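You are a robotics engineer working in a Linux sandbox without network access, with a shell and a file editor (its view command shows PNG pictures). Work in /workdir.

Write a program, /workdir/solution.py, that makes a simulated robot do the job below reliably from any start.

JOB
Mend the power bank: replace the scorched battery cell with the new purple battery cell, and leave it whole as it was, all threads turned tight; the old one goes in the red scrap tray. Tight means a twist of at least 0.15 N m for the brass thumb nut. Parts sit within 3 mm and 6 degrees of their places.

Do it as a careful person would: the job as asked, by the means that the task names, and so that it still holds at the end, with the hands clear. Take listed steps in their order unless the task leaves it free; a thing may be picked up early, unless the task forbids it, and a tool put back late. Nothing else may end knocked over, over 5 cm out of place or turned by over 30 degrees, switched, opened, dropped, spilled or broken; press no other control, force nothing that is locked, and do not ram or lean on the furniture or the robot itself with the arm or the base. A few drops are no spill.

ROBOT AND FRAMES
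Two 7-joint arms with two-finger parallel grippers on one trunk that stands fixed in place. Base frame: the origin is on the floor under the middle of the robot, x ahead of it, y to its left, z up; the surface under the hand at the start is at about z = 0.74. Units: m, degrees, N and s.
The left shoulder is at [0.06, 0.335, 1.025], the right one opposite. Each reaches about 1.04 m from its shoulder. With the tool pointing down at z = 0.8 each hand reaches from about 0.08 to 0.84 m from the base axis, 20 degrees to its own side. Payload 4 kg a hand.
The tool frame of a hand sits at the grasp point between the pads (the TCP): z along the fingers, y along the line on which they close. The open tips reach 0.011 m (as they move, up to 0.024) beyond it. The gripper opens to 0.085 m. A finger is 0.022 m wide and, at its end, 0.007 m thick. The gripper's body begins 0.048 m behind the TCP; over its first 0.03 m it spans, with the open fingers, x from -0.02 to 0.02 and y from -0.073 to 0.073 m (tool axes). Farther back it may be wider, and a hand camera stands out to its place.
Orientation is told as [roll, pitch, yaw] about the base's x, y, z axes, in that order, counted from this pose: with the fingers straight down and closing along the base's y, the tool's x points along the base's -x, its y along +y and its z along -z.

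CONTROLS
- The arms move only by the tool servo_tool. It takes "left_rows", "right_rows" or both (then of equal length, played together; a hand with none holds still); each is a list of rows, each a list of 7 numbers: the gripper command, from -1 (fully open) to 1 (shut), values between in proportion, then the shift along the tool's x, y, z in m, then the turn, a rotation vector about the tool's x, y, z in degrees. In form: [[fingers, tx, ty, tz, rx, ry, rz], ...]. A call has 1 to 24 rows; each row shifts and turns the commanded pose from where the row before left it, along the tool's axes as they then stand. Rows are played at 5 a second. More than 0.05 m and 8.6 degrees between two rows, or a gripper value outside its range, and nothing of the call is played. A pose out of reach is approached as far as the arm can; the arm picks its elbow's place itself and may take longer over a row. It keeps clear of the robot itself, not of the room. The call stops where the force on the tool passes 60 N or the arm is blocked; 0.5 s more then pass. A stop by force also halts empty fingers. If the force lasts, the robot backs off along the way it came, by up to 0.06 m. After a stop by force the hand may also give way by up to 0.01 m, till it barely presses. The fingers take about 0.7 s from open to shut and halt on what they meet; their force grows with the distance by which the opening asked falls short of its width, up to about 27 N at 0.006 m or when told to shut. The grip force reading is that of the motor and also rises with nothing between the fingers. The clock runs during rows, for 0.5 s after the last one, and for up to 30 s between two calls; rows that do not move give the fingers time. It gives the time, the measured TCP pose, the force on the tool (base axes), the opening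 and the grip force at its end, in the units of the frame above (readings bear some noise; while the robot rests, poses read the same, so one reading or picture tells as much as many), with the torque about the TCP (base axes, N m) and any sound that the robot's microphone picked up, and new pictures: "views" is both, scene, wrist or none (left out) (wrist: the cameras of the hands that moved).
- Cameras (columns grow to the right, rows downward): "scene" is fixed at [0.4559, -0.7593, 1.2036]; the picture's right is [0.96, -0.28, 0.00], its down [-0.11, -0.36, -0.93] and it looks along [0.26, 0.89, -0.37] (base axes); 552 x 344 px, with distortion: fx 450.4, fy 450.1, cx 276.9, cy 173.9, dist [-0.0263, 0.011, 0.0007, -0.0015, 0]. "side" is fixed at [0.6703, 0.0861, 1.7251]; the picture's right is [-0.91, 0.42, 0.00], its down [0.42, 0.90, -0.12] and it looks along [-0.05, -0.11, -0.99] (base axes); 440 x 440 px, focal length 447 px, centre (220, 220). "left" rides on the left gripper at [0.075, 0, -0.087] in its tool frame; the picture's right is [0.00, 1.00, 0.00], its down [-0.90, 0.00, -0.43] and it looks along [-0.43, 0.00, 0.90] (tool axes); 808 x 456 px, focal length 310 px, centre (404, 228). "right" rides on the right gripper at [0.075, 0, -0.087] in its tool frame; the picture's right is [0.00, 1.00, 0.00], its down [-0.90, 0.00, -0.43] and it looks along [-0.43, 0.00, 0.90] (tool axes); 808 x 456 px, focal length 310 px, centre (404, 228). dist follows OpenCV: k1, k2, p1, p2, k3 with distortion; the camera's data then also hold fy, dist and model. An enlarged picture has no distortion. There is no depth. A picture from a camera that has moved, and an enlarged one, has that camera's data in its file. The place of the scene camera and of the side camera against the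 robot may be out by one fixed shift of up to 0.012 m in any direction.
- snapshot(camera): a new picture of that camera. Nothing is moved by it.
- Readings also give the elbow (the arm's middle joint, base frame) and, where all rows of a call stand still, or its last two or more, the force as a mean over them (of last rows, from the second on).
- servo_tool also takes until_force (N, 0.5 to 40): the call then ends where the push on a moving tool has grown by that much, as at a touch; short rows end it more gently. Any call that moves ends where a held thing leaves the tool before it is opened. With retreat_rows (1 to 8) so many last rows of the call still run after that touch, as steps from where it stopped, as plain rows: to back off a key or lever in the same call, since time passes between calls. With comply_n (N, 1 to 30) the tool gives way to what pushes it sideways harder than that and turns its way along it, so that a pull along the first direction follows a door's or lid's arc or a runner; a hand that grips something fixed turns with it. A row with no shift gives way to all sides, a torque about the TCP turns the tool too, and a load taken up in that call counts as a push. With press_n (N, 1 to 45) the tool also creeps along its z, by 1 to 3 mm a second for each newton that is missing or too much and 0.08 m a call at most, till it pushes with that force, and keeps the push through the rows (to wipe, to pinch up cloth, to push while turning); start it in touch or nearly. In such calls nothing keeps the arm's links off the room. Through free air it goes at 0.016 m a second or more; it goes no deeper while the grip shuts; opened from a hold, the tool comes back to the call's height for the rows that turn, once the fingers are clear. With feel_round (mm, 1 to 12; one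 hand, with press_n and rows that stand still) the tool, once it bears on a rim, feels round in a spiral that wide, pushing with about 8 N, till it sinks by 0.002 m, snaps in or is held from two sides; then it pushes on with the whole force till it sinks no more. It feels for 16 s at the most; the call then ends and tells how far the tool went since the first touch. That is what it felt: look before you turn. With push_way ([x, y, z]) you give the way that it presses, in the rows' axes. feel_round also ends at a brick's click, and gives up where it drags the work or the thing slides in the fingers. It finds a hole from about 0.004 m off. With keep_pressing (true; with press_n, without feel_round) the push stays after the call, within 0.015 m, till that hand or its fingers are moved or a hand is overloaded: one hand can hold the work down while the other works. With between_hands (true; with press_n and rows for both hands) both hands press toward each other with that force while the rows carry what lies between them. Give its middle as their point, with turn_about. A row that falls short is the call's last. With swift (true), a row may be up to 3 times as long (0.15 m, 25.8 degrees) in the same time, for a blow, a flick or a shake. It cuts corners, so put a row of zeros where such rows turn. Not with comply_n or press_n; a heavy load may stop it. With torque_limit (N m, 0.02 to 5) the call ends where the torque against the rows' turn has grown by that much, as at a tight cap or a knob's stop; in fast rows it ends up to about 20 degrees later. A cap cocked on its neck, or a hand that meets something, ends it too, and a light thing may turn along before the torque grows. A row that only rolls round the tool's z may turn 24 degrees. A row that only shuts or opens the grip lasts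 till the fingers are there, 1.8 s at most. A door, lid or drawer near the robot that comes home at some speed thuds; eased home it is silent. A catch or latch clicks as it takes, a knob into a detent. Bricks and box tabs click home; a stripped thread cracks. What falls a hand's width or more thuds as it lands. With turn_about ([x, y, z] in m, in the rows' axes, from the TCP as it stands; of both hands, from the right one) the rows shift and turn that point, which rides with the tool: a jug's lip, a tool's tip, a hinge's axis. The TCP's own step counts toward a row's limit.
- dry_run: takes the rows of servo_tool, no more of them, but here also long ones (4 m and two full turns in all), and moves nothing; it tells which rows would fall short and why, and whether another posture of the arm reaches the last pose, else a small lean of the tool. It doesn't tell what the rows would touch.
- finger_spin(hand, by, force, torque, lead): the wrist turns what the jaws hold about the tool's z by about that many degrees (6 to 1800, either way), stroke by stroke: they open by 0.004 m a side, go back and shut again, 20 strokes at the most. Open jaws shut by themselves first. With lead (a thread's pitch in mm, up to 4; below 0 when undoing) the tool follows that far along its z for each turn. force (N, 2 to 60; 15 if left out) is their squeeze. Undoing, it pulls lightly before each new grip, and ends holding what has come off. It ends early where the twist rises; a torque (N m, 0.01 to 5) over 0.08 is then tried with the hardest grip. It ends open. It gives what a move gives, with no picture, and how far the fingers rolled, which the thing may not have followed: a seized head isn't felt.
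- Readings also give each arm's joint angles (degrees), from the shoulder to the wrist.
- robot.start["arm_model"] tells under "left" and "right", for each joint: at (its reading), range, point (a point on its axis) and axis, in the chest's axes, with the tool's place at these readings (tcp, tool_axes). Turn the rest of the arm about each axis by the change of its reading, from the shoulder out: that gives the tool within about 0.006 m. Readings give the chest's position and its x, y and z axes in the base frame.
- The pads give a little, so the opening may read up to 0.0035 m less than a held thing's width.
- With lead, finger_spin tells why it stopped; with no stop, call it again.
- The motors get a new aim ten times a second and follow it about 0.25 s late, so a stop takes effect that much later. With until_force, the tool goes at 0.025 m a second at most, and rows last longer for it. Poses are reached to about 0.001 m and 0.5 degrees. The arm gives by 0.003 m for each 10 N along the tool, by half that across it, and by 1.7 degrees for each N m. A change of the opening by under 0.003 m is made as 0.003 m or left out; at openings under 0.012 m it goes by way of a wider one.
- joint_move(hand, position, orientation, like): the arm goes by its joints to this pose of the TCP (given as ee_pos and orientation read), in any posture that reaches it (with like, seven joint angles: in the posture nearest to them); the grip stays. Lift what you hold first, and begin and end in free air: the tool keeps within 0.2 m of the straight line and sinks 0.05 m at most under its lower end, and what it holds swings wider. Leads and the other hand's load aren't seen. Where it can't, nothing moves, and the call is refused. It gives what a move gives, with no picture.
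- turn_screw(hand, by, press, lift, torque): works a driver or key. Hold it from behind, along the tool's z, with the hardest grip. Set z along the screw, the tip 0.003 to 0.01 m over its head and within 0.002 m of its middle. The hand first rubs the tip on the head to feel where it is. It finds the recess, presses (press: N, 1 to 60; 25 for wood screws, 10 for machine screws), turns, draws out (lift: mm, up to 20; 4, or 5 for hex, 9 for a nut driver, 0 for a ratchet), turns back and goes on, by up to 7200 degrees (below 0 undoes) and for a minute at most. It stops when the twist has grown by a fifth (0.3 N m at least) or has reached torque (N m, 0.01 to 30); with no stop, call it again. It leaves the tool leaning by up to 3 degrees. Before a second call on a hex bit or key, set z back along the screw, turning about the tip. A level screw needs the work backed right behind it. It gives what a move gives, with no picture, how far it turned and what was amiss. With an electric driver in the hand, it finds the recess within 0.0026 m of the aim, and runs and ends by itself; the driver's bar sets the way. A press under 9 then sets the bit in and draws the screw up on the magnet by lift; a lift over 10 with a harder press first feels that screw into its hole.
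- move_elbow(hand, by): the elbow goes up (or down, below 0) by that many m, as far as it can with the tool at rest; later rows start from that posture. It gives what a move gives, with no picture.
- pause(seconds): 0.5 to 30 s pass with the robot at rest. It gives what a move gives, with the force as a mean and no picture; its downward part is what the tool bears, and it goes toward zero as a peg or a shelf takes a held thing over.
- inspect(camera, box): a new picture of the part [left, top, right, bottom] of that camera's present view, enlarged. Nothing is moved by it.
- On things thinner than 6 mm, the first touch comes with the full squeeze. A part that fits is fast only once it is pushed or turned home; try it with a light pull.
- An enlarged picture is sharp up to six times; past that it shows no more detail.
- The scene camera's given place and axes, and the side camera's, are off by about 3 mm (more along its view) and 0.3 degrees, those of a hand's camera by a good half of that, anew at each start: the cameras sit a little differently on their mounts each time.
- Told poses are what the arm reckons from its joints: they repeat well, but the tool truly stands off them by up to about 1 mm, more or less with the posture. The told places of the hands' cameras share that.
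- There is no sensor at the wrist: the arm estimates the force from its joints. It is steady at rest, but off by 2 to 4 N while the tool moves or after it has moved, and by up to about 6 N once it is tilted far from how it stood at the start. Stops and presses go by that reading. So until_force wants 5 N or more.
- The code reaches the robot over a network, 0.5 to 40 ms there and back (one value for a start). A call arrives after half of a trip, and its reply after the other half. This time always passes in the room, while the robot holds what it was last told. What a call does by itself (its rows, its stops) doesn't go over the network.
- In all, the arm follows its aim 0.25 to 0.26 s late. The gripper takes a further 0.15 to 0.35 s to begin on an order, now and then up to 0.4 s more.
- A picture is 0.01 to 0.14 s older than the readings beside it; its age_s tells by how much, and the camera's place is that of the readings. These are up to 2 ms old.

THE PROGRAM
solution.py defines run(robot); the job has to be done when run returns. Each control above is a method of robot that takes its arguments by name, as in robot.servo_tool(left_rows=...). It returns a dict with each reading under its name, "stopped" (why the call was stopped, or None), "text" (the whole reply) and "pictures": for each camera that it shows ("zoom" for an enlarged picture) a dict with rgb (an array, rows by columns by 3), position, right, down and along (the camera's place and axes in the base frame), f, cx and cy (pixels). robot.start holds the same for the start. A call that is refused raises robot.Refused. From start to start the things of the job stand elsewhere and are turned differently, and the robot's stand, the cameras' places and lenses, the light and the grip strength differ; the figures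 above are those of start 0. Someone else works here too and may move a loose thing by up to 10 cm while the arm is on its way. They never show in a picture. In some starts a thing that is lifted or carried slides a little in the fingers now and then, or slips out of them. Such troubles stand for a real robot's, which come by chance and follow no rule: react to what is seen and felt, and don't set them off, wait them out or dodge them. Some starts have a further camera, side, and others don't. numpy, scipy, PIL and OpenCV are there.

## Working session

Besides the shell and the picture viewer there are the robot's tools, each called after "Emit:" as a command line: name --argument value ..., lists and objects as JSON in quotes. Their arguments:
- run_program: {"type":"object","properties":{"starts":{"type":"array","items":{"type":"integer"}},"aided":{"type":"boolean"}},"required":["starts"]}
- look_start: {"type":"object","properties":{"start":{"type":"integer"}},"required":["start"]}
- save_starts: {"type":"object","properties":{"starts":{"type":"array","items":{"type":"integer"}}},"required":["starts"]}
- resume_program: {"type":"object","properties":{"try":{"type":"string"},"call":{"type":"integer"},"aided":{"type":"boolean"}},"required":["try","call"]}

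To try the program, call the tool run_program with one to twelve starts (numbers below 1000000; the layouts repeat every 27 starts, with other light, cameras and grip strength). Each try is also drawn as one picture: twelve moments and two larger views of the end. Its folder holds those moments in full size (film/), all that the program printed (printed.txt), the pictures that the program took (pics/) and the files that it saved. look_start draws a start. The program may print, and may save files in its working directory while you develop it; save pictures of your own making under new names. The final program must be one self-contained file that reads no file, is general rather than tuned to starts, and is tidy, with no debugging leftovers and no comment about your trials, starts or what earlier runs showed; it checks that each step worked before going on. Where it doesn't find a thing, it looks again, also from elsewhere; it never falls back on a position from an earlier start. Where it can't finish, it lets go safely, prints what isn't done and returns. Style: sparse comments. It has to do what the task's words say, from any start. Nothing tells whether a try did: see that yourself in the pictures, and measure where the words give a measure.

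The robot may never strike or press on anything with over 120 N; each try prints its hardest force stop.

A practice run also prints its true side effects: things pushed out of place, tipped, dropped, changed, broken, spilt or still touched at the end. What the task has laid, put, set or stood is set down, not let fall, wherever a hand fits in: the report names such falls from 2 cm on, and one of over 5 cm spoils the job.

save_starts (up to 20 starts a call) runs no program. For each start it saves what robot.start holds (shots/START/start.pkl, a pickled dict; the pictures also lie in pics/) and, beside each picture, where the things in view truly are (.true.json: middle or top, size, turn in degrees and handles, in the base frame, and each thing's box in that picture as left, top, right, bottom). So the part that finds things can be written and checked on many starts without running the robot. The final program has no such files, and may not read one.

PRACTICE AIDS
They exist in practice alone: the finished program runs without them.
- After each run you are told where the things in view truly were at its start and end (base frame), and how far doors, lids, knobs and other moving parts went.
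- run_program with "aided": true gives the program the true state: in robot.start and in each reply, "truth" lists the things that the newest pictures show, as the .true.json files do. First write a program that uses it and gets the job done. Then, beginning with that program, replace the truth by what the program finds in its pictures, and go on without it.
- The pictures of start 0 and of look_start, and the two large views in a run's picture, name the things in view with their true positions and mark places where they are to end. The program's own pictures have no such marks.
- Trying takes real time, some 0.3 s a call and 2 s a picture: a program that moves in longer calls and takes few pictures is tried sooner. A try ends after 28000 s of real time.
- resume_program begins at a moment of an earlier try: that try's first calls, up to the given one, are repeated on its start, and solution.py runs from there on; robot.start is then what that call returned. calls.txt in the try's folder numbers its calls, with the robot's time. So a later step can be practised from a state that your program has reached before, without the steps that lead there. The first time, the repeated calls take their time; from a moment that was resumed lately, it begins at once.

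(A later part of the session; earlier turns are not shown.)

```bash
cd /workdir && cat src/e_hand.py src/h_handling.py
```

```text
# ---------------------------------------------------------------- hands

ARM_LENGTH, HAND_LENGTH = 0.73, 0.3095
WORKING_YAWS = (62, 298)  # the wrist's roll ends near a yaw of 0, so the hands turn by way of 180
WIDE_OPEN = 85


def tool_pose(position, yaw, lean=(0, 0, 0)):
    return pose(position, Rotation.from_rotvec(lean).as_matrix()) @ turn(Z, yaw) @ DOWN


def attitude(T):
    """A tool's yaw (0 to 360) and its lean (a rotation vector)."""
    lean = unit(np.cross(-Z, T[:3, 2]) + 1e-8 * T[:3, 1]) * np.arccos(np.clip(-T[2, 2], -1, 1))
    return yaw_of(Rotation.from_rotvec(-lean).as_matrix() @ T[:3, :3]) % 360, lean


def tips_on(T, yaw, lean, gap):
    """The tool pose that sets the lowest edge of the fingertips on a point."""
    edge = np.sign(lean) * (7 + 4 * np.sin(np.radians(abs(lean))))
    return T @ turn(Z, yaw) @ DOWN @ turn(Y, lean) @ shift(x=edge, z=-tip_reach(gap))


class Hand:
    def __init__(self, robot, name):
        self.robot, self.name, self.side = robot, name, 1 if name == "left" else -1
        self.shoulder = np.array([0.06, 0.335 * self.side, 1.025])
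        self.easy_yaw = 180 - 20 * self.side
        self.load = self.grip = self.held = self.other = None
        self.bracing = False
        self.read(robot.start)
        self.aim, self.opening = self.pose, WIDE_OPEN
        picture = robot.start["pictures"][name]
        axes = Rotation.from_matrix(np.array([picture[k] for k in ("right", "down", "along")]).T).as_matrix()
        self.mount = inv(self.pose) @ pose(picture["position"], axes)

    def read(self, reply):
        axes = Rotation.from_euler("xyz", reply[self.name + "_orientation"], degrees=True).as_matrix()
        self.pose = pose(reply[self.name + "_ee_pos"], axes) @ DOWN
        self.gap = reply[self.name + "_finger_gap"] / MM
        self.torque = reply[self.name + "_wrist_torque"][2]
        self.roll = reply[self.name + "_joint angles"][6]
        self.elbow = reply[self.name + "_elbow"]
        self.stopped = reply["stopped"]
        if self.load:
            if self.gap < self.grip.width - 4 or "left the tool" in (self.stopped or ""):
                lost, self.load = self.load, None
                self.aim, lost.astray = self.pose, True
                raise Setback(f"the {lost.name} slipped from the fingers")
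            self.load.pose = self.pose @ self.held

    def call(self, control, **arguments):
        try:
            reply = getattr(self.robot, control)(**arguments)
        except self.robot.Refused as refusal:
            self.aim = self.pose
            raise Setback(f"{control} was refused: {refusal}") from None
        self.read(reply)
        if self.stopped or "out of reach" in reply["text"] or control in ("joint_move", "finger_spin"):
            self.aim = self.pose
        return reply

    def stretch(self, T, offsets=0):
        """How far the wrist is from the shoulder."""
        return np.linalg.norm(T[:3, 3] + offsets - HAND_LENGTH * T[:3, 2] - self.shoulder, axis=-1)

    def can_work_at(self, T, offsets=0):
        within_reach = self.stretch(raised(T, 55), offsets) < ARM_LENGTH
        return within_reach & (WORKING_YAWS[0] < attitude(T)[0] < WORKING_YAWS[1])

    def yaw(self):
        """The tool's yaw, counted on past 0 and 360 as the wrist has rolled."""
        by_roll = self.easy_yaw - self.side * self.roll
        return by_roll + wrap(attitude(self.aim)[0] - by_roll)

    def way(self, start, end, fractions):
        (yaw0, lean0), (yaw1, lean1) = attitude(start), attitude(end)
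        if abs(wrap(yaw1 - yaw0)) < 5:
            yaw0 = yaw1 + wrap(yaw0 - yaw1)
        elif start is self.aim:
            yaw0 = self.yaw()
        return [tool_pose((start + s * (end - start))[:3, 3], yaw0 + s * (yaw1 - yaw0), lean0 + s * (lean1 - lean0))
                for s in fractions]

    def play(self, poses, **options):
        """Go through poses. Returns whether the arm ran to the end."""
        for i in range(0, len(poses), 24):
            rows = []
            for T in poses[i:i + 24]:
                step, self.aim = untwist(inv(self.aim) @ T), T
                rows.append([float(v) for v in (1 - 2 * self.opening / WIDE_OPEN, *step[:3], *np.degrees(step[3:]))])
            self.call("servo_tool", **{self.name + "_rows": rows}, **options)
            if self.stopped:
                return False
        return True

    def move(self, *waypoints, stride=None):
        poses, start, stride = [], self.aim, stride or (28 if self.load else 45)
        for end in waypoints:
            fine = self.way(start, end, np.linspace(0, 1, 9))
            turned = sum(np.degrees(np.linalg.norm(untwist(inv(a) @ b)[3:])) for a, b in zip(fine, fine[1:]))
            n = int(np.ceil(max(distance(start, end) / stride, turned / 8)))
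            steps = np.r_[0.4, np.ones(n), 0.3]
            if distance(start, end) > 0.2 or turned > 0.1:
                poses += self.way(start, end, np.cumsum(steps) / steps.sum())
                start = end
        for i, (_, stage) in enumerate(itertools.groupby(poses, self.sideways_stage)):
            if i and self.side * (self.elbow[1] - self.shoulder[1]) > 0.08:
                self.call("move_elbow", hand=self.name, by=0.1)
            if not self.play(list(stage)):
                raise Setback(f"the {self.name} arm was stopped: {self.stopped}")

    def sideways_stage(self, T):
        """A hand that leans far sideways swings the elbow out toward the wall, so it does so in stages."""
        return max(1, np.degrees(np.arcsin(-0.999 * self.side * T[1, 2])) // 15)

    def rise(self, mm, stride=None):
        target = raised(self.aim, mm)
        self.move(target, stride=stride)
        if mm > 0 and not self.wait_for(target):
            self.aim = self.pose
            self.move(target, stride=stride)

    def wait_for(self, target):
        """Give a hand that lags behind some time. Returns whether it is then at its target."""
        if distance(self.pose, target) > 3:
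            self.play([target] * 5)
        return distance(self.pose, target) <= 3

    def settle(self, target, degrees=0.4):
        """Move to a pose and work off the steady part of what the readings say is left."""
        self.move(target)
        self.wait_for(target)
        for gain in (0.8, 0.5, 0.35):
            error = np.clip(untwist(inv(self.pose) @ target), -spread(8, 3), spread(8, 3))
            error[3:] *= np.degrees(np.abs(error[3:])) > (0.4, 0.4, degrees)
            if np.linalg.norm(error[:2]) < 0.4 * MM and not error[3:].any():
                break
            self.play([self.aim @ twist(gain * error)] * 2)
            self.aim = target
        if distance(self.pose, target) > 4:
            raise Setback(f"the {self.name} hand does not reach its place")

    def feel(self, target, force=6):
        """Creep straight toward a pose. Returns whether something was touched on the way."""
        length = distance(self.aim, target)
        left = np.r_[np.arange(length - 5, 10, -5), np.arange(min(length - 1, 10), 0, -2), 0]
        return not self.play(self.way(self.aim, target, 1 - left / max(length, 1e-6)), until_force=force)

    def lower(self, target, force=6):
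        """Go down till the hand bears on something. Returns how far (mm) it stays above the target."""
        self.feel(raised(target, -2 - 0.6 * force), force)
        return height_over(self.pose, target)

    def feel_in(self, target):
        """Let a held part that bears on a rim feel its way in. Returns how far (mm) it stays above the target."""
        self.play([self.aim] * 2, press_n=8, feel_round=3)
        self.aim = self.pose
        return height_over(self.pose, target)

    def open(self, opening):
        self.load = None
        if opening != self.opening:
            self.opening = opening
            self.play([self.aim])

    def shut(self):
        self.opening = 0
        self.play([self.aim])

    def take(self, part, grip):
        self.load, self.grip, self.held = part, grip, inv(grip.tool)
        part.seated = False

    def twirl(self, degrees, pitch=0):
        """Turn about the tool's axis, clockwise from above, following a thread."""
        angles = np.linspace(0, degrees, int(np.ceil(abs(degrees) / 16)) + 1)[1:]
        if not self.play([self.aim @ shift(z=pitch * a / 360) @ turn(Z, a) for a in angles]):
            raise Setback(f"the {self.name} hand was stopped in a turn: {self.stopped}")

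    def body(self):
        things = [(finger_shape(round(self.gap)), self.pose)]
        return things + ([(self.load.shape, self.load.pose)] if self.load else [])

    def look(self, point=None, size=None):
        """A picture from the hand's camera, enlarged round a point so that size (mm) fits in."""
        if point is None:
            picture = self.robot.snapshot(camera=self.name)["pictures"][self.name]
        else:
            wide = self.robot.start["pictures"][self.name]
            q = apply(inv(self.pose @ self.mount), point)
            frame = np.array(wide["rgb"].shape[1::-1])
            half = frame / 2 * np.clip(wide["f"] * size * MM / q[2] / frame[1], 0.18, 1)
            centre = np.clip(q[:2] / q[2] * wide["f"] + (wide["cx"], wide["cy"]), half, frame - half)
            box = [int(round(v)) for v in (*(centre - half), *(centre + half))]
            picture = self.robot.inspect(camera=self.name, box=box)["pictures"]["zoom"]
        return View(picture, self.pose @ self.mount, self.body()[:1] + self.other.body())

    def calibrate(self):
        """Correct the camera's place on the hand by where it sees the open fingertips."""
        self.open(WIDE_OPEN)
        view = self.look(apply(self.pose, -8 * MM * X), 80)
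        view.camera, view.blockers = self.mount, []
        shape = fingertip_shape(self.gap)
        fits = [fit(shape, pose(self.mount[:3, 2] * depth * MM), [view], 5, 0, spread(4, 0.15))
                for depth in np.arange(-6, 7, 1.5)]
        T, score = max(fits, key=lambda result: result[1])
        if score > 0.8:
            self.mount = inv(T) @ self.mount
        return score > 0.8


# ---------------------------------------------------------------- handling parts

HOVER = 50
NUDGES = ((0, 0), (0, -0.8), (0, 0.8), (0, 0), (0.9, 0), (-0.9, 0), (0, 0), (0, 1.4), (0, -1.4))


class Handling(Bench):
    def merit(self, hand, tool, opening, part):
        """How well a hand fits in at a part: at most 8, below 0 where it does not."""
        if not hand.can_work_at(tool):
            return -np.inf
        points = np.vstack([apply(tool @ shift(z=-back), hand_points(opening - closed))
                            for back, closed in ((0, 8), (0, 0), (10, 0), (25, 0), (HOVER, 0))])
        bank = [self.bank, *(p for p in self.parts if p.seated)] if part.seated else []
        gap = min(self.room(points, part, *bank), self.room_behind(points, part))
        strain = 40 * max(hand.stretch(tool) - 0.66, 0) + hand.stretch(tool)
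        return min(gap, 8) - 3 * max(2 - gap, 0) - strain - 5 * sum(alike(tool, T) for T in self.obstructed)

    def choose_grip(self, part, grips):
        """The best grip with its merit; the merit is below 0 if none of them is free."""
        best, choice = (-np.inf, None), (-np.inf, None)
        for grip in sorted(grips, key=lambda g: g.cost):
            if 8 - grip.cost < best[0]:
                break
            merit = self.merit(grip.hand, part.pose @ grip.tool, grip.opening, part)
            if merit - grip.cost > best[0]:
                best, choice = (merit - grip.cost, grip), (merit, grip)
        return choice

    def two_views(self, hand, thing, T):
        """A whole picture, and an enlarged one of a thing's place."""
        middle = T[:3, 3] + hand.pose[:3, 0] * 0.025 * (thing.span > 150)
        return [hand.look(), hand.look(middle, np.clip(1.5 * thing.span, 70, 130))]

    def close_views(self, hand, thing):
        if thing.span < 150:
            return [hand.look(thing.pose[:3, 3], thing.span + 45)]
        return [hand.look()] if thing is self.cover else self.two_views(hand, thing, thing.pose)

    def close_on(self, part, grips):
        """Look at a part from close by and shut the fingers on it. Returns the grip."""
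        grip = self.choose_grip(part, grips)[1]
        if grip is None:
            raise Failed(f"the {part.name} is out of reach")
        hand = grip.hand
        hand.open(grip.opening)
        self.travel(hand, part.pose @ grip.tool @ shift(z=-HOVER))
        thing = self.bank if part.seated and part not in self.nuts else part
        before = part.pose
        self.expect(thing, self.close_views(hand, self.outermost(thing)))
        if part in self.nuts:
            part.pose = part.pose @ turn(Z, yaw_of(inv(part.pose) @ before))
        tool = part.pose @ grip.tool
        hand.settle(tool @ shift(z=-25))
        if hand.feel(tool) and distance(hand.pose, tool) > 3.5:
            self.obstructed += [] if part.seated else [tool]
            raise Setback(f"something is in the fingers' way at the {part.name}")
        hand.shut()
        if abs(hand.gap - grip.width) > 3:
            raise Setback(f"the fingers missed the {part.name}")
        return grip

    def pick(self, part, grips):
        grip = self.close_on(part, grips)
        grip.hand.take(part, grip)
        grip.hand.held = part.tidy(grip.hand.held, -Z)
        return grip.hand

    def let_go(self, hand):
        if hand.opening == 0:
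            hand.open(min(hand.grip.opening if hand.load else round(hand.gap) + 10, WIDE_OPEN))
        hand.bracing = False
        if hand.aim[2, 3] < MAT_Z + 0.09:
            hand.rise(HOVER)

    def set_down(self, hand, T):
        """Put the held part down at a pose and see that it lies there."""
        part, tool = hand.load, T @ inv(hand.held)
        self.travel(hand, at_least(raised(tool, 12), self.passing_height(hand, tool, tool)))
        height = hand.lower(tool)
        if height > 8 or height < -4.5 and T[2, 3] < MAT_Z - 2 * MM:
            self.blocked += [(part.outline(), T), self.finger_zone(hand.grip, T)]
            raise Setback(f"the {part.name} cannot be put down there")
        self.let_go(hand)
        self.spots.pop(part, None)
        part.pose = pose(np.r_[part.pose[:2, 3], T[2, 3]], T[:3, :3])
        if self.sight(part, self.close_views(hand, part)) is None:
            part.astray = True
            raise Setback(f"the {part.name} does not lie where it was put")

    def plan_places(self):
        waiting = [p for p in (self.cover, self.retainer, self.board, *self.nuts) if p.seated]
        self.spots = {}
        self.spots = self.arrange(waiting, *self.surroundings())[1]

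    def park(self, hand, later=()):
        """Put the held part on a free place of the mat, from where one of the later grips can take it."""
        part = hand.load
        grip = hand.grip._replace(tool=inv(hand.held))
        planned = self.spots.pop(part, None)
        if planned and not later and hand.can_work_at(planned[0] @ grip.tool):
            return self.set_down(hand, planned[0])
        things, zones = self.surroundings()
        maps = self.room_map(things), self.room_map(things + zones)
        rows = np.vstack([self.places(part, [grip, other], *maps) - (other.cost, 0, 0, 0) for other in later or [grip]])
        if not len(rows):
            raise Failed(f"there is no room for the {part.name}")
        self.set_down(hand, self.place_at(part, rows[rows[:, 0].argmax()]))

    def grip_for(self, part, seat):
        """A grip with which a part can be put at a pose; one that lies awkwardly is first laid on the mat."""
        def fitting():
            return [g for g in part.grips(self.hands) if g.hand.can_work_at(seat() @ g.tool)]

        if self.choose_grip(part, fitting())[0] < 0:
            self.park(self.pick(part, part.awkward_grips(self.hands)), fitting())
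        grip = self.choose_grip(part, fitting())[1]
        if grip is None:
            raise Setback(f"the {part.name} cannot be brought to its place from where it lies")
        return grip

    def take_bearings(self, part, grip):
        """Measure the bank with the empty hand, from the very pose in which it will bring the part.

        Returns the part's place, and the camera's error there.
        """
        hand = grip.hand
        hand.open(grip.opening)
        self.travel(hand, raised(self.bank.pose @ part.seat @ grip.tool, part.travel + 9))
        views = self.two_views(hand, part, self.bank.pose @ part.seat)
        seen = self.expect(self.bank, views)
        play = self.stud_offset(part, seen, views[1]) if part in self.nuts else np.eye(4)
        return self.bank.pose @ play @ part.seat, self.bank.pose @ inv(seen)

    def stud_offset(self, nut, bank, view):
        """The cover has play on the studs, so the stud itself is looked for."""
        foot = bank @ shift(y=nut.seat[1, 3] / MM, z=NUT_Z)
        T, score = fit(stud_shape(), foot, [view], 2.5, 0, spread((1.5, 1.5, 0.01), 0.01))
        return pose((inv(foot) @ T)[:3, 3]) if score > 0.5 and distance(T, foot) < 2.5 else np.eye(4)

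    def check_hold(self, hand, error):
        """Measure how the part sits in the fingers."""
        part, is_nut = hand.load, hand.load in self.nuts
        closing = np.abs(hand.held[1, :3]) > 0.7
        askew = 0.3 if part is self.cover else 1.5
        slack = spread(np.where(closing, 1.5, 4), np.where(closing, 6, askew) + 10 * Z * is_nut)
        views = self.two_views(hand, part, part.pose)[::-1]
        fits = []
        for tilt in (0, -5, 5, -10, 10):
            guess = hand.pose @ turn(Y, tilt) @ hand.held
            T, score = fit(part.shape, guess, views, 7, 15 if is_nut else 3, slack)
            fits.append((T, score - 0.02 * max(0, distance(T, part.pose) - 2)))
            if fits[-1][1] > 0.72:
                break
        T, score = max(fits, key=lambda result: result[1])
        if score < part.sure:
            raise Setback(f"the {part.name} does not sit well in the fingers")
        hand.held = part.tidy(inv(hand.pose) @ error @ T, -Z)

    def bring_home(self, part, seat=None, resting=0):
        """Fetch a part and lower it till it rests that high (mm) over its seat.

        Returns the hand, and its pose for the seat.
        """
        grip = self.grip_for(part, seat or (lambda: self.bank.pose @ part.seat))
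        place, error = self.take_bearings(part, grip)
        hand = self.pick(part, [grip])
        self.travel(hand, raised(place @ inv(hand.held), part.travel + 9))
        self.check_hold(hand, error)
        for _ in range(3):
            tool = pose(place[:3, :2] @ NUDGES[part.misses % len(NUDGES)] * MM) @ place @ inv(hand.held)
            hand.move(at_least(tool, hand.aim[2, 3]))
            hand.settle(raised(tool, part.travel + 3), 0.2 if part is self.cover else 0.4)
            height = hand.lower(raised(tool, resting))
            if part is self.cover and height > part.travel - 4:
                height = hand.feel_in(tool)
            if -3 - resting < height < 3.2:
                return hand, tool
            part.misses += 1
            hand.move(raised(tool, part.travel + 9 + 0.05 * part.span), stride=8)
            self.check_hold(hand, error)
        raise Setback(f"the {part.name} does not go into its place")

    def leave_seated(self, hand):
        part = hand.load
        self.let_go(hand)
        part.seated = True
        self.place_bank(self.bank.pose)

    def looks_seated(self, part, hand):
        views = self.two_views(hand, part, part.pose)
        bank = self.sight(self.bank, views)
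        if bank is None:
            return False
        T, score = fit(part.shape, bank @ part.seat, views[::-1], 6, 4, PITCHED,
                       others=[(self.bank.shape, bank)] if part is self.new_cell else ())
        return score >= part.sure and part.is_home(inv(bank) @ part.tidy(T))

    def check_seat(self, part, hand, felt_right=True):
        if not felt_right or not self.looks_seated(part, hand):
            part.seated, part.astray = False, True
            raise Setback(f"the {part.name} does not sit right")
```

```bash
cd /workdir && cat src/z_debug.py && ls runs | tail -30 && cat lg.sh
```

```text
# ================================================================ DEV ONLY
import warnings as _w; _w.simplefilter('ignore')
import pickle as _pickle, time as _time, traceback as _tb
np.set_printoptions(precision=2, suppress=True, linewidth=220)
_LOG = open("log.txt", "w")
_S = dict(t=0, calls=0, pics=0, truth=[], job=None, fits=[], rec=0)
def _log(*a): print(f"[{_S['calls']:4d} {_S['t']:6.1f}]", *a, file=_LOG, flush=True)
def _sh(T): return np.r_[T[:3, 3] * 1000, Rotation.from_matrix(T[:3, :3]).as_euler("xyz", degrees=True)].round(2)
def _name(shape):
    j = _S["job"]
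    for t in [j.mat, j.bank, j.tray, j.cradle, *j.parts]:
        if t.shape.rods is shape.rods: return t.name
    return "?"
_call0 = Hand.call
def _call(self, control, **kw):
    _S["calls"] += 1
    read = self.read
    def spy(reply):
        _S["t"] = reply["time"]
        if True:
            n = self.name
            _log("  ", n[0].upper(), control[:6], len(kw.get(n + "_rows", [])), {k: v for k, v in kw.items() if k in ("until_force", "by")} or "",
                 np.array(reply[n + "_ee_pos"]) * 1000, reply[n + "_orientation"], "F", reply[n + "_force"], *(("Tz", reply[n + "_wrist_torque"][2]) if control in ("finger_spin", "pause") or (len(kw.get(n + "_rows", [])) == 1 and abs(kw[n + "_rows"][0][6]) > 5) else ()), *(("grip", reply[n + "_grasp_force"]) if control == "finger_spin" else ()), "gap", round(reply[n + "_finger_gap"] * 1000, 1),
                 "q7", reply[n + "_joint angles"][6], "ey", round(reply[n + "_elbow"][1], 2), (reply["stopped"] or "")[:160].replace("the force on the tool changed by as much as was asked", "TOUCH").split("TOUCH")[0] + ("TOUCH" if "as much as was asked" in (reply["stopped"] or "") else ""),
                 reply.get("sound") or "", reply.get("fingers rolled") or "", "OOR" if "out of reach" in reply["text"] else "")
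            extra = [l for l in reply["text"].split("\n") if not l.startswith(("left_", "right_", "time", "chest", "stopped", "fingers rolled", "strokes", "truth", "left joints allow", "right joints allow"))]
            if extra: _log("      text:", " | ".join(extra)[:400])
        read(reply)
    self.read = spy
    try: return _call0(self, control, **kw)
    finally: del self.read
Hand.call = _call
_look0 = Hand.look
def _look(self, *a, **k):
    v = _look0(self, *a, **k); v.index = _S["pics"]; v.truth = _S["truth"]; return v
Hand.look = _look
_KEY = {"mat": "blue work mat", "bank": "power bank", "tray": "red scrap tray", "cradle": "cell cradle", "cover": "power bank cover", "retainer": "cell retainer",
        "board": "charge board", "nut": "brass thumb nut", "scorched cell": "scorched battery cell", "new cell": "purple battery cell"}
_fit0 = fit
def fit(shape, T, views, play, swing, slack, others=(), taken=()):
    t0 = _time.process_time()
    R, score = _fit0(shape, T, views, play, swing, slack, others, taken)
    name, tr = _name(shape), ""
    if name != "?":
        low, high = shape.bounds(); c = apply(R, (low + high) / 2)
        ts = [t for t in views[0].truth if t["name"] == _KEY[name]]
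        if ts:
            t = min(ts, key=lambda t: np.linalg.norm(t["centre"] - c))
            tr = f"ERR {((c - t['centre']) * 1000).round(1)} yaw {(yaw_of(R) - t['yaw']) % 180 - 90:.1f} tilt {t.get('tilt')}"
    if name != "?" or score > 0.8: _log(f"fit#{len(_S['fits'])}", name, "pic", [v.index for v in views], "play", play, f"score {score:.2f}", _sh(R), "moved", _sh(inv(T) @ R), tr, f"{_time.process_time() - t0:.1f}s")
    pack = lambda things: [(_name(s), s.solids, P) for s, P in things]
    _S["fits"].append(dict(name=name, on=[p.name for p in (_S["job"].retainer, _S["job"].board) if p.seated] if name == "bank" else [], T0=T, T=R, score=score, play=play, swing=swing, slack=slack, others=pack(others), taken=taken, filled=_S["job"].filled,
                           views=[(v.index, v.camera, pack(v.blockers)) for v in views]))
    _pickle.dump(_S["fits"], open("fits.pkl", "wb"))
    return R, score
def _trace(cls, *names):
    for n in names:
        def make(n, f):
            def g(self, *a, **k):
                _log(">>", n, *[x.name for x in a if hasattr(x, "name")])
                t0 = _time.process_time()
                try: r = f(self, *a, **k)
                except (Setback, Failed) as e:
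                    _log("!!", n, e); raise
                if n == "choose_grip" and r[1] is not None: _log("   grip", round(r[0], 1), r[1].hand.name, _sh(r[1].tool), r[1].opening)
                if n == "plan_places": _log("   spots", {p.name: _sh(s[0])[[0, 1, 5]] for p, s in self.spots.items()}, f"{_time.process_time() - t0:.1f}s")
                if n in ("looks_seated", "press_cell", "lower", "tighten", "feel_in", "nut_height", "comes_off"): _log("   ->", n, round(float(r), 2))
                if n == "stud_offset": _log("   ->", n, _sh(r)[:2])
                if n == "check_hold": _log("   held", _sh(inv(a[0].held)), "nominal", _sh(a[0].grip.tool))
                if n == "take_bearings": _log("   place", _sh(r[0]), "error", _sh(inv(r[0]) @ r[1] @ r[0]))
                return r
            return g
        setattr(cls, n, make(n, getattr(cls, n)))
_trace(Job, "get_ready", "review", "recover", "unscrew", "screw_on", "take_off", "put_on", "find_scorched_cell", "press_bank", "pull_cell", "scrap_cell", "load_cell",
       "choose_grip", "close_on", "set_down", "plan_places", "park", "take_bearings", "check_hold", "bring_home", "looks_seated", "locate", "set_right", "make_room", "lay", "turn_over", "shut_round", "press_cell", "stud_offset", "tighten", "nut_height", "comes_off", "find", "stand_back")
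_trace(Hand, "feel_in", "lower", "calibrate")
_init0 = Job.__init__
def _init(self, robot):
    _init0(self, robot); _S["job"] = self
Job.__init__ = _init
_run0 = run
class _Spy:
    def __init__(s, r): s._r = r
    def __getattr__(s, n):
        f = getattr(s._r, n)
        if n not in ("snapshot", "inspect"): return f
        def g(**k):
            reply = f(**k); _S["calls"] += 1; _S["pics"] += 1; _S["truth"] = reply.get("truth") or []
            return reply
        return g
def run(robot):
    try: _run0(_Spy(robot))
    except Exception:
        _log(_tb.format_exc()); print("CRASH", _tb.format_exc()[-300:])
    import resource; _log("PEAK MB", resource.getrusage(resource.RUSAGE_SELF).ru_maxrss // 1024)
043_start170
043_start171
043_start172
043_start173
044_start162
045_start162
046_start162
046_start163
046_start171
046_start173
046_start174
046_start175
046_start176
046_start177
046_start178
046_start179
046_start180
046_start181
047_start182
047_start183
047_start184
047_start185
047_start186
047_start187
047_start188
047_start189
047_start190
047_start191
047_start192
047_start193
#!/bin/bash
# lg.sh run from-pattern n
awk -v p="$2" 'f||$0~p{f=1;print}' /workdir/runs/$1/log.txt | head -n $3 | sed -E 's/ +/ /g; s/\[ /[/g; s/ \]/]/g; s/stopped in row ([0-9]+) \((left|right) hand\):/r\1/; s/ play [0-9]+//; s/ [0-9.]+s$//; s/servo_ //' | cut -c1-${4:-200}
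```

```bash
cd /workdir && cat src/g_bench.py src/i_rescue.py
```

```text
# ---------------------------------------------------------------- the bench: what is where, and how to get about

LYING, LOOSE = spread((8, 8, 2.5), (0.3, 0.3, 8)), spread((8, 8, 4), (4, 4, 8))
CLOSED, PITCHED = spread((8, 8, 0.4), (0.3, 0.3, 8)), spread((8, 8, 4), (4, 0.5, 8))
MAP_HALF = 540
LEDGE_X, LEDGE_COST = -155, 38  # the strip of table in front of the mat, for when the mat is full
READY_POSTURE = [0, 30, 0, 80, 0, 70, 0]
SURVEY = [(0, 0), (130, -130), (0, -230), (0, 230), (130, 130), (-110, 0), (250, -60), (130, -330), (130, 330)]


class Bench:
    def __init__(self, robot):
        self.robot = robot
        self.hands = self.left, self.right = Hand(robot, "left"), Hand(robot, "right")
        self.left.other, self.right.other = self.right, self.left
        self.mat, self.cradle = Thing("mat", mat_shape()), Thing("cradle", cradle_shape())
        self.mat.rest_z, self.mat.symmetry = 0, 30
        self.tray = Thing("tray", tray_shape(), handles=[((37.5, 0, 15), 90, 1), ((0, 57.5, 15), 0, 1)])
        self.bank = Thing("bank", base_shape(SLOTS), handles=[((0, STUD_Y, 21), 90, 38)])
        self.cover = Cover("cover", cover_shape(), shift(z=PLATE_Z), 33, 40, 20, 5.5)
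        self.board = Board("board", board_shape(), shift(z=DIVIDER_Z + 6), 5, 26, 4, 2.9)
        self.retainer = Retainer("retainer", retainer_shape(), shift(z=DIVIDER_Z), 11, 24, 3, 3.1, 180)
        self.nuts = [Nut("nut", nut_shape(), shift(y=k * STUD_Y, z=NUT_Z), 5.5, 24.4, 8.5, 5.5, 30) for k in (-1, 1)]
        self.cells = self.old_cell, self.new_cell = Cell("scorched cell", "brown"), Cell("new cell", "purple")
        self.parts = [self.cover, self.retainer, self.board, *self.nuts, *self.cells]
        self.tray.sure = self.old_cell.sure = 0.35
        self.filled, self.spots, self.blocked, self.obstructed, self.last_survey = SLOTS, {}, [], [], None

    # ------------------------------------------------------------ room

    def obstacles(self, *but):
        things = [self.bank, self.tray, self.cradle, *self.parts]
        held = [hand.load for hand in self.hands]
        return [t for t in things if t.pose is not None and not t.astray and t not in but and t not in held]

    def room(self, points, *but):
        """How close (mm) points come to the things on the bench."""
        return min(t.shape.gap_to(apply(inv(t.pose), points)).min() for t in self.obstacles(*but)) / MM

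    def room_behind(self, points, part):
        """The same for the leaflet, which leans back behind the mat and may stand right behind a part."""
        q = apply(inv(self.mat.pose), points)
        foot = max(0.165, apply(inv(self.mat.pose) @ part.pose, part.shape.skin())[:, 0].max() + 4 * MM)
        return (foot + 0.35 * q[:, 2] - q[:, 0]).min() / MM

    def travel(self, hand, target):
        """Take a hand to a pose, as low as it can pass over everything."""
        if not hand.other.bracing and not hand.other.load:
            self.retire(hand.other)
        self.cross(hand, target)

    def passing_height(self, hand, start, end):
        points = hand_points(round(hand.gap))
        if hand.load:
            points = np.vstack([points, apply(hand.held, hand.load.shape.skin())])
        n = 3 + int(distance(start, end) / 8 + abs(attitude(start)[0] - attitude(end)[0]) / 4)
        poses = np.array(hand.way(start, end, np.linspace(0, 1, n)))
        poses[:, 2, 3] = 0
        swept = np.vstack([apply(T, points) for T in poses])
        height = MAT_Z + 29 * MM - swept[:, 2].min()
        margin = 3 + 0.025 * hand.load.span if hand.load else 8
        for thing in self.obstacles():
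            flat = apply(inv(levelled(thing.pose)), swept)[:, :2]
            for low, high in thing.shape.solids:
                over = ((flat > low[:2] - 7 * MM) & (flat < high[:2] + 7 * MM)).all(1)
                if over.any():
                    top = apply(thing.pose, list(itertools.product(*zip(low, high))))[:, 2].max()
                    height = max(height, top + margin * MM - swept[over, 2].min())
        return height

    def cross(self, hand, target):
        height = max(self.passing_height(hand, hand.aim, target), min(hand.aim[2, 3], 0.85) if hand.load else 0)
        hand.move(at_least(hand.aim, height))
        hand.move(at_least(target, height), target)

    def rest_pose(self, hand):
        return tool_pose((0.44, 0.4 * hand.side, 0.98), 180)

    def retire(self, hand):
        if distance(hand.aim, self.rest_pose(hand)) > 20:
            self.cross(hand, self.rest_pose(hand))

    def straighten(self, hand):
        """Bring an arm to its rest pose by its joints, which undoes any drift of its posture."""
        hand.call("joint_move", hand=hand.name, position=self.rest_pose(hand)[:3, 3].tolist(),
                  orientation=[0, 0, 180], like=READY_POSTURE)

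    # ------------------------------------------------------------ finding things

    def outermost(self, thing):
        """The closed bank is known by its cover."""
        return self.cover if thing is self.bank and self.cover.seated else thing

    def looks(self, thing):
        shape = thing.shape
        for part in (self.retainer, self.board):
            if thing is self.bank and part.seated:
                shape = shape.carrying(part.shape, part.seat[:3, 3])
        return shape

    def in_the_way(self, thing, T):
        """What may hide a thing that stands at a pose."""
        things = self.obstacles(thing) + [hand.load for hand in self.hands if hand.load not in (None, thing)]
        if thing is not self.outermost(self.bank):
            return [(t.shape, t.pose) for t in things]
        bank, on_it = (T, self.cells) if thing is self.bank else (T @ inv(thing.seat), self.nuts)
        return ([(t.shape, t.pose) for t in things if t is not self.bank and not t.seated]
                + [(p.shape, bank @ p.seat) for p in on_it if p.seated])

    def place_bank(self, T):
        self.bank.pose = T
        for part in self.parts:
            if part.seated:
                part.pose = T @ part.seat

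    def on_bank(self, T):
        return self.bank.pose is not None and (np.abs((inv(self.bank.pose) @ T)[:2, 3]) < (0.022, 0.136)).all()

    def rested(self, thing, T):
        """A seen pose, set exactly on what bears the thing where that is plain."""
        on_mat = self.mat.pose is None or (np.abs((inv(self.mat.pose) @ T)[:2, 3]) < (0.127, 0.262)).all()
        z = thing.pose[2, 3] if thing.seated else (MAT_Z if on_mat else TABLE_Z) + thing.rest_z * MM
        leeway = (4.5 if thing in (self.cover, self.retainer, self.board) else 3) * MM
        plain = abs(T[2, 3] - z) < leeway and tilt_of(T) < 3 and (thing.seated or not self.on_bank(T))
        return level(*T[:2, 3], z, yaw_of(T)) if plain or thing in (self.mat, self.bank) else T

    def note(self, thing, T):
        if thing is self.outermost(self.bank):
            self.place_bank(self.rested(self.bank, T if thing is self.bank else T @ inv(thing.seat)))
        else:
            thing.pose = self.rested(thing, thing.tidy(T))
        thing.astray = False

    def sight(self, thing, views, guess=None):
        """Look for a thing close to where it is thought to be. Returns its pose as the camera has it, or None."""
        shown = self.outermost(thing)
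        guess = shown.pose if guess is None else guess
        loose = isinstance(shown, Cell) or shown.astray or tilt_of(guess) > 2
        slack = LOOSE if loose else CLOSED if shown is self.cover and shown.seated else LYING
        method, swing = (fit, 15) if shown.span < 80 else (fit_at_any_height, 4)
        T, score = method(self.looks(shown), guess, views, 9, swing, slack, self.in_the_way(shown, guess))
        unmoved = shown.span > 150 and not shown.astray and distance(T, guess) < 4
        if score < shown.sure - 0.11 * unmoved:
            return None
        self.note(shown, T)
        return T if shown is thing else T @ inv(shown.seat)

    def expect(self, thing, views):
        T = self.sight(thing, views)
        if T is None:
            raise Setback(f"the {thing.name} is not where it was")
        return T

    def nearest_hand(self, point):
        free = (h for h in self.hands if not h.load and not h.bracing)
        return min(free, key=lambda h: np.linalg.norm(point - h.shoulder))

    def outlook(self, hand, point, height):
        """A tool pose that has the camera over a point, or as nearly so as the arm can reach."""
        outward = unit(np.cross(point - hand.shoulder, Z))
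        for lean in np.radians(np.arange(12, 60, 4)):
            T = tool_pose((0, 0, 0), 180, lean * outward)
            T[:3, 3] = np.r_[point[:2], MAT_Z] - apply(T @ hand.mount, (0, -0.2 * height, height))
            if hand.stretch(T) < ARM_LENGTH - 0.02:
                break
        return T

    def survey(self, point, height=0.33):
        """A picture from high above a point, with the hand that took it."""
        hand = self.nearest_hand(point)
        T = self.outlook(hand, point, height)
        if self.last_survey is None or self.last_survey[0] is not hand.aim or distance(hand.aim, T) > 60:
            self.travel(hand, T)
            hand.open(WIDE_OPEN)
            self.last_survey = hand.aim, hand.look()
        return hand, self.last_survey[1]

    def look_alikes(self, thing):
        """Points where something else could be taken for a thing."""
        if thing in self.nuts:
            return [nut.pose[:3, 3] for nut in self.nuts if nut is not thing]
        spots = itertools.product(self.filled if thing is self.new_cell else (), (-20, 0, 20))
        return [apply(self.bank.pose, np.array((0, slot + y, CELL_Z)) * MM) for slot, y in spots]

    def find(self, thing, needed=True):
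        """Look for a thing all over the bench, from one place after another."""
        thing, self.spots = self.outermost(thing), {}
        middle = level(0.65, 0, MAT_Z) if self.mat.pose is None else self.mat.pose
        points = [apply(middle, np.r_[p, 0] * MM) for p in SURVEY[:None if needed else 3]]
        if thing.pose is not None:
            points.insert(0, thing.pose[:3, 3])
        heights = [thing.seat[2, 3] / MM if thing.seated else thing.rest_z]
        if thing.astray and thing.seat is not None:
            heights += [thing.seat[2, 3] / MM + k * thing.travel for k in (0, 0.5, 1)]
        taken, yaw = self.look_alikes(thing), 0 if thing.pose is None else yaw_of(thing.pose)
        for point in points:
            view = self.survey(point)[1]
            for z in heights:
                guess = level(*point[:2], MAT_Z + z * MM, yaw)
                T = fit(self.looks(thing), guess, [view], 270, thing.symmetry / 2, LYING, taken=taken)[0]
                if (view.colour_match(thing.shape, T) or 0) > 0.55 and self.confirm(thing, T):
                    return
        if needed:
            raise Failed(f"the {thing.name} is nowhere to be seen")

    def confirm(self, thing, T):
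        """Take a closer look at what may be the thing."""
        hand, view = self.survey(T[:3, 3])
        T = fit(self.looks(thing), T, [view], 20, 5, LYING)[0]
        if self.sight(thing, [hand.look(T[:3, 3], thing.span + 30) if thing.span < 150 else view], T) is None:
            return False
        if thing.seat is not None and not thing.seated:
            thing.seated = thing.is_home(inv(self.bank.pose) @ thing.pose)
            self.place_bank(self.bank.pose)
        return True

    # ------------------------------------------------------------ places on the mat

    def room_map(self, shapes):
        """Signed distances from the shapes' footprints, on a mm grid round the mat's middle."""
        free = np.ones((2 * MAP_HALF, 2 * MAP_HALF), np.uint8)
        for shape, T in shapes:
            corners = apply(inv(self.mat.pose) @ T, shape.corners())[:, 1::-1] / MM + MAP_HALF
            cv2.fillConvexPoly(free, cv2.convexHull(corners.astype(np.int32)), 0)
        return cv2.distanceTransform(free, cv2.DIST_L2, 3) - cv2.distanceTransform(1 - free, cv2.DIST_L2, 3)

    def places(self, part, grips, finger_map, part_map, lie=None):
        """Rows of merit, x, y and yaw for places on the mat where a part can be handled with these grips."""
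        grid = np.array([(x, y) for x in range(-114, 115, 4) for y in range(-248, 249, 8)])
        low, high = np.array(part.shape.bounds()) / MM
        overhang = np.r_[-4, np.clip(high[1] - 60, -4, 25), 0]
        footing = np.array(list(itertools.product(*zip(low + overhang, high - overhang)))) * MM
        area = np.array([(x, y, 0) for x in np.linspace(low[0], high[0], 3)
                         for y in np.linspace(low[1], high[1], 3 + int(high[1] / 8))]) * MM
        now, rows = inv(self.mat.pose) @ part.pose, []
        for yaw in range(0, 360, 45):
            T = turn(Z, yaw) @ (shift(z=part.rest_z) if lie is None else lie)
            spots = grid[(np.abs(grid) + np.abs(apply(T, footing))[:, :2].max(0) / MM < (125, 260)).all(1)]
            if part.span > 100 and yaw % 180 == 0 and lie is None:
                spots = np.vstack([spots, [(LEDGE_X, y) for y in np.unique(spots[:, 1])]])
            for grip in grips:
                offsets = spots @ self.mat.pose[:3, :2].T * MM
                spots = spots[grip.hand.can_work_at(self.mat.pose @ T @ grip.tool, offsets)]
            fingers = np.vstack([apply(T @ grip.tool, hand_points(grip.opening)) for grip in grips])
            fingers = fingers[fingers[:, 2] <= max(42 * MM, fingers[:, 2].min())]
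            merit = -0.025 * np.linalg.norm(spots - now[:2, 3] / MM, axis=1) - 0.015 * abs(wrap(yaw - yaw_of(now)))
            merit -= LEDGE_COST * (spots[:, 0] == LEDGE_X)
            for points, room in ((fingers, finger_map), (apply(T, area), part_map)):
                cells = np.unique(np.round(points[:, :2] / MM).astype(int), axis=0) + spots[:, None] + MAP_HALF
                gap = room[cells[..., 0], cells[..., 1]].min(1)
                merit += np.minimum(gap, 13) - 4 * np.maximum(4 - gap, 0)
            rows.append(np.c_[merit, spots, np.full(len(spots), yaw)])
        return np.vstack(rows)

    def place_at(self, part, row, lie=None):
        _, x, y, yaw = row
        floor = self.mat.pose @ shift(x, y, (TABLE_Z - MAT_Z) / MM * (x == LEDGE_X)) @ turn(Z, yaw)
        return floor @ (shift(z=part.rest_z) if lie is None else lie)

    def finger_zone(self, grip, T):
        """The room that the open fingers take at a part."""
        tip, half = tip_reach(grip.width), grip.opening / 2 + 13
        return block(both(14), both(half), (tip - 60, tip)), T @ grip.tool

    def surroundings(self, *but):
        things = [(t.outline(), t.pose) for t in self.obstacles(*but)] + self.blocked
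        zones = [(block(both(36), both(140), (0, 50)), self.bank.pose)] + [zone for _, zone in self.spots.values()]
        if self.new_cell in self.obstacles(*but):
            zones.append((block(both(30), both(40), both(20)), self.new_cell.pose))
        return things, zones

    def arrange(self, parts, things, zones, breadth=9):
        """Places for several parts at once: their total merit, and each one's pose and finger zone."""
        if not parts:
            return 0, {}
        part, choices, maps = parts[0], {}, (self.room_map(things), self.room_map(things + zones))
        for hand, yaw in itertools.product(self.hands, (180,) if part in self.nuts else (90, 180, 270)):
            grips = [g for g in part.grips([hand]) if hand.can_work_at(part.pose @ g.tool)
                     and abs(attitude(part.pose @ g.tool)[0] - yaw) < 45
                     and (part not in self.nuts or hand is self.worker_for(part))]
            for grip in sorted(grips, key=lambda g: g.cost)[:1]:
                rows = self.places(part, [grip], *maps)
                for row in rows[np.argsort(rows[:, 0])[-400:]] - (grip.cost, 0, 0, 0):
                    region = row[1] // 60, row[2] // 80, row[3] % 180
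                    choices[region] = max(choices.get(region, (row, grip)), (row, grip), key=lambda c: c[0][0])
        best = -np.inf, {}
        for row, grip in sorted(choices.values(), key=lambda c: -c[0][0])[:breadth]:
            T = self.place_at(part, row)
            zone = self.finger_zone(grip, T)
            total, rest = self.arrange(parts[1:], things + [(part.outline(), T)], zones + [zone], max(1, breadth // 3))
            if row[0] + total > best[0]:
                best = row[0] + total, {part: (T, zone), **rest}
        return best

    def worker_for(self, nut):
        return self.left if nut.seat[1, 3] > 0 else self.right


# ---------------------------------------------------------------- parts that have fallen

STEEPEST = 62  # degrees that a hand may lean close to the bench
FLAT = 6
TIGHTEST = -12  # the least merit of a grip that is still tried
FARTHEST_SLIDE = 37 * MM
SIDE_VIEWS = np.array([(-80, 0, 0), (50, 110, 0), (50, -110, 0)]) * MM


def lean_of(tool):
    return 180 - tilt_of(tool)


def lowest(T, points):
    return apply(T, points)[:, 2].min()


def underside(tool, opening):
    """The height of a hand's lowest point, with a margin for its body."""
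    points = hand_points(opening)
    return (apply(tool, points)[:, 2] - 6 * MM * (points[:, 2] < -30 * MM)).min()


class Rescue(Handling):
    def rough_poses(self, part, view, taken):
        """The best match near the last known place for each way of lying, on the mat and on the bank."""
        shape, poses = part.whole, []
        for lie, height in itertools.product(part.lies, (MAT_Z, MAT_Z + 0.03)):
            lie = lie @ pose(-shape.middle())
            T = level(*part.pose[:2, 3], height - lowest(lie, shape.skin()), yaw_of(part.pose))
            poses.append(search(shape, T, view, 140, 90, 3 if part in self.nuts else 4, taken=taken, lie=lie))
        return poses

    def judge(self, part, T, views):
        """A rough pose made fine, with its score and its rank.

        An underside fits wherever the top does, so more edges in sight rank higher, and overlap ranks lower.
        """
        T, score = climb(part.whole, T, views)
        points = apply(T, np.vstack([part.whole.skin(), part.whole.middle()]))
        score -= 0.02 * max(0, -1.5 - min(self.room(points, part), (points[:, 2].min() - TABLE_Z) / MM))
        return T, score, score + 0.2 * np.log(1 + sum(len(view.edges(part.whole, T)[0]) for view in views))

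    def locate(self, part):
        """Find a part near its last known place, however it lies. Returns whether it was found."""
        shape, taken, part.astray = part.whole, self.look_alikes(part), True
        known = [(t.shape, t.pose) for t in self.obstacles()]
        for aside in (0, *SIDE_VIEWS[1:]):
            views = [self.survey(part.pose[:3, 3] + aside)[1].behind(known)]
            poses = self.rough_poses(part, views[0], taken)
            point = apply(max(poses, key=lambda T: agreement(shape, T[None], views[0], 3)[0]), shape.middle())
            for side in SIDE_VIEWS:
                hand = self.nearest_hand(point + side)
                self.travel(hand, self.outlook(hand, point + side, 0.24))
                hand.open(WIDE_OPEN)
                views.append(hand.look(point, 0.7 * part.span + 70).behind(known))
            T, score, _ = max((self.judge(part, T, views) for T in poses), key=lambda result: result[2])
            if score > part.sure + 0.12:
                self.accept(part, part.tidy(T))
                return True
            taken.append(point)
        return False

    def accept(self, part, T):
        """Note a fallen part's pose. One that lies flat is measured more finely, and told end from end."""
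        part.pose, part.astray = T, False
        guesses = [self.rested(part, levelled(T)) @ turn(Z, yaw) for yaw in (0, 180) if tilt_of(T) < FLAT]
        if any(self.confirm(part, guess) for guess in guesses) and not self.lies_flat(part):
            part.pose = T

    def retrieve(self, part):
        if not self.locate(part):
            self.find(part)
            self.locate(part)
            part.astray = False

    def lies_flat(self, part):
        return part.seated or part in self.cells or tilt_of(part.pose) < FLAT and part.pose[2, 3] < MAT_Z + 3 * MM

    def pick(self, part, grips):
        merit = self.choose_grip(part, grips)[0]
        if merit < -3 and not self.on_bank(part.pose) and self.set_right(part, max(merit + 3, TIGHTEST)):
            raise Setback(f"the {part.name} first had to be brought clear")
        return super().pick(part, grips)

    def set_right(self, part, least=TIGHTEST):
        """One move toward having a part lie flat, upright and free. Returns whether there was one to make."""
        merit, grip = self.choose_grip(part, self.fallen_grips(part))
        if merit < 0 and self.make_room(part):
            return True
        if merit < least:
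            return False
        hand = grip.hand
        hand.take(part, self.reach_for(part, grip))
        hand.rise(30, stride=6)
        self.lay(self.turn_over(hand) if lean_of(grip.tool) > 135 and part not in self.nuts else hand)
        self.start_afresh()
        return True

    def start_afresh(self):
        for hand in self.hands:
            self.retire(hand)
            self.straighten(hand)

    def make_room(self, part):
        """Slide the closest thing a little way off from a part. Returns whether one could be moved."""
        def gap(thing, way=np.zeros(3)):
            return thing.outline().gap_to(apply(inv(thing.pose) @ pose(-way) @ part.pose, part.shape.skin())).min() / MM

        if lowest(part.pose, part.shape.skin()) > MAT_Z + 8 * MM:
            return False
        for thing in sorted((t for t in self.obstacles(part) if not t.seated and gap(t) < 14), key=gap):
            ways = [(thing.pose @ turn(Z, a))[:3, 0] * 18 * MM for a in range(0, 360, 45)]
            way = max((w for w in ways if thing in self.parts or np.linalg.norm(thing.slid + w) < FARTHEST_SLIDE),
                      key=lambda w: gap(thing, w))
            grips = [g._replace(cost=g.cost + distance(thing.pose @ g.tool, part.pose) / 50)
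                     for g in thing.grips(self.hands) + self.fallen_grips(thing)]
            merit, grip = self.choose_grip(thing, grips)
            if merit > 0 and gap(thing, way) > gap(thing) + 3:
                self.reach_for(thing, grip)
                thing.slid = thing.slid + way
                grip.hand.feel(pose(way) @ grip.hand.aim, 20)
                self.note(self.outermost(thing), pose(way) @ self.outermost(thing).pose)
                self.let_go(grip.hand)
                part.astray, self.obstructed = True, []
                return True
        return False

    def best_lie(self, part, grip):
        """The most upright pose (over a floor at 0) in which a part can be let go from a grip."""
        lean, skin = attitude(grip.tool)[1], part.shape.skin()
        for share in np.linspace(0, 1, 31):
            T = pose(axes=Rotation.from_rotvec(-share * lean).as_matrix())
            floor = underside(T @ grip.tool, grip.opening)
            if lean_of(T @ grip.tool) < STEEPEST and floor > lowest(T, skin) - 6 * MM:
                break
        return pose(-min(floor, lowest(T, skin)) * Z) @ T

    def fallen_grips(self, part):
        """Grips that keep off the bench, however the part lies."""
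        grips, floor = [], min(MAT_Z, lowest(part.pose, part.shape.skin())) + 1.2 * MM
        is_nut = part in self.nuts
        slants = [(0, 0)] if is_nut else list(itertools.product(range(-36, 37, 12), (0, -12, 12, -28, 28)))
        for frame, width in part.holds():
            if tilt_of(part.pose @ frame) > STEEPEST + 15 or is_nut and abs((part.pose @ frame)[2, 1]) > 0.27:
                continue
            for (roll, lean), spare in itertools.product(slants, (11, 7)):
                opening, reach = round(width + spare), tip_reach(width) - width / 2 * np.sin(np.radians(abs(roll)))
                tool = part.pose @ frame @ turn(X, roll) @ DOWN @ turn(Y, lean) @ shift(z=5 - reach)
                up = Z - tool[2, 1] * tool[:3, 1]
                lift = max(0, floor - min(underside(tool, opening), underside(tool, round(width))))
                tool = inv(part.pose) @ pose(up * lift / up[2]) @ tool
                x, _, z = apply(inv(tool), part.pinch_z * MM * Z if is_nut else frame[:3, 3]) / MM
                if lean_of(part.pose @ tool) < STEEPEST and abs(x) < 8 and z < reach - 0.5:
                    grip = Grip(0.15 * abs(roll) + 0.05 * abs(lean) + 0.4 * (11 - spare) + 0.3 * lift / MM
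                                + 0.2 * abs(x) + 0.02 * lean_of(part.pose @ tool) + 0.02 * abs(frame[1, 3] / MM),
                                None, tool, width, opening)
                    left = max(0, tilt_of(self.best_lie(part, grip)) - 25) if is_nut else 0
                    grips += [grip._replace(hand=hand, cost=grip.cost + 0.15 * left) for hand in self.hands]
        return grips

    def reach_for(self, thing, grip):
        self.start_afresh()
        grip.hand.open(grip.opening)
        self.travel(grip.hand, thing.pose @ grip.tool @ shift(z=-HOVER))
        return self.shut_round(thing, grip)

    def shut_round(self, part, grip):
        """Grip a part whose pose is known only roughly."""
        hand, tool = grip.hand, part.pose @ grip.tool
        hand.move(tool @ shift(z=-25))
        self.obstructed.append(tool)
        if hand.feel(tool) and distance(hand.pose, tool) > 4:
            raise Setback(f"something is in the fingers' way at the {part.name}")
        hand.shut()
        if not 0.6 * grip.width - 1 < hand.gap < grip.width + 7:
            raise Setback(f"the fingers missed the {part.name}")
        self.obstructed.pop()
        return grip._replace(width=hand.gap)

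    def turn_over(self, giver):
        """Pass a long part to the other hand, which takes it from the opposite side."""
        part, taker = giver.load, giver.other
        meeting = tool_pose((0.59, 0.02 * giver.side, 0.92), 180, np.radians(-90 * giver.side) * X)
        shown = meeting @ giver.held
        opposite = [(frame @ DOWN @ shift(z=5 - tip_reach(width)), width) for frame, width in part.holds()
                    if abs(frame[1, 3] - giver.grip.tool[1, 3]) > 32 * MM]
        tool, width = max(opposite, key=lambda hold: (shown @ hold[0])[0, 0] - abs(hold[0][1, 3])
                          + giver.side * (shown @ hold[0])[1, 2])
        self.travel(giver, pose((meeting - shown @ tool)[0, 3] / 2 * X) @ meeting)
        grip = Grip(0, taker, tool, width, round(width + 11))
        taker.open(grip.opening + 10)
        taker.move(part.pose @ tool @ shift(z=-80))
        grip = self.shut_round(part, grip)
        giver.open(giver.grip.opening + 10)
        taker.take(part, grip)
        giver.move(giver.aim @ shift(z=-80))
        self.retire(giver)
        taker.move(tool_pose((0.6, 0.05 * taker.side, 0.88), 180))
        return taker

    def lay(self, hand):
        """Let the held part go on a free place, as upright as the hand can hold it."""
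        part = hand.load
        lie = self.best_lie(part, hand.grip)
        things, zones = self.surroundings()
        rows = self.places(part, [hand.grip], self.room_map(things), self.room_map(things + zones), lie)
        spots = [self.place_at(part, row, lie) for row in rows[np.argsort(-rows[:, 0])[:3000]]]
        tools = [T @ hand.grip.tool for T in spots
                 if any(h.can_work_at(tool_pose(T[:3, 3] + 0.04 * Z, 180)) for h in self.hands)]
        tool = next((T for T in tools if self.merit(hand, T, hand.grip.opening, part) > 0), None)
        if tool is None:
            raise Setback(f"there is no room for the {part.name}")
        self.travel(hand, at_least(raised(tool, 15), self.passing_height(hand, tool, tool)))
        hand.lower(tool)
        hand.open(hand.grip.opening)
        part.astray = True
        hand.move(pose(-0.035 * hand.aim[:3, 2] * (1, 1, 0)) @ raised(hand.aim, 2), stride=8)
        hand.rise(HOVER)

    def put_away(self, hand):
        if tilt_of(self.best_lie(hand.load, hand.grip)) > FLAT:
            self.lay(hand)
        else:
            self.park(hand)
```

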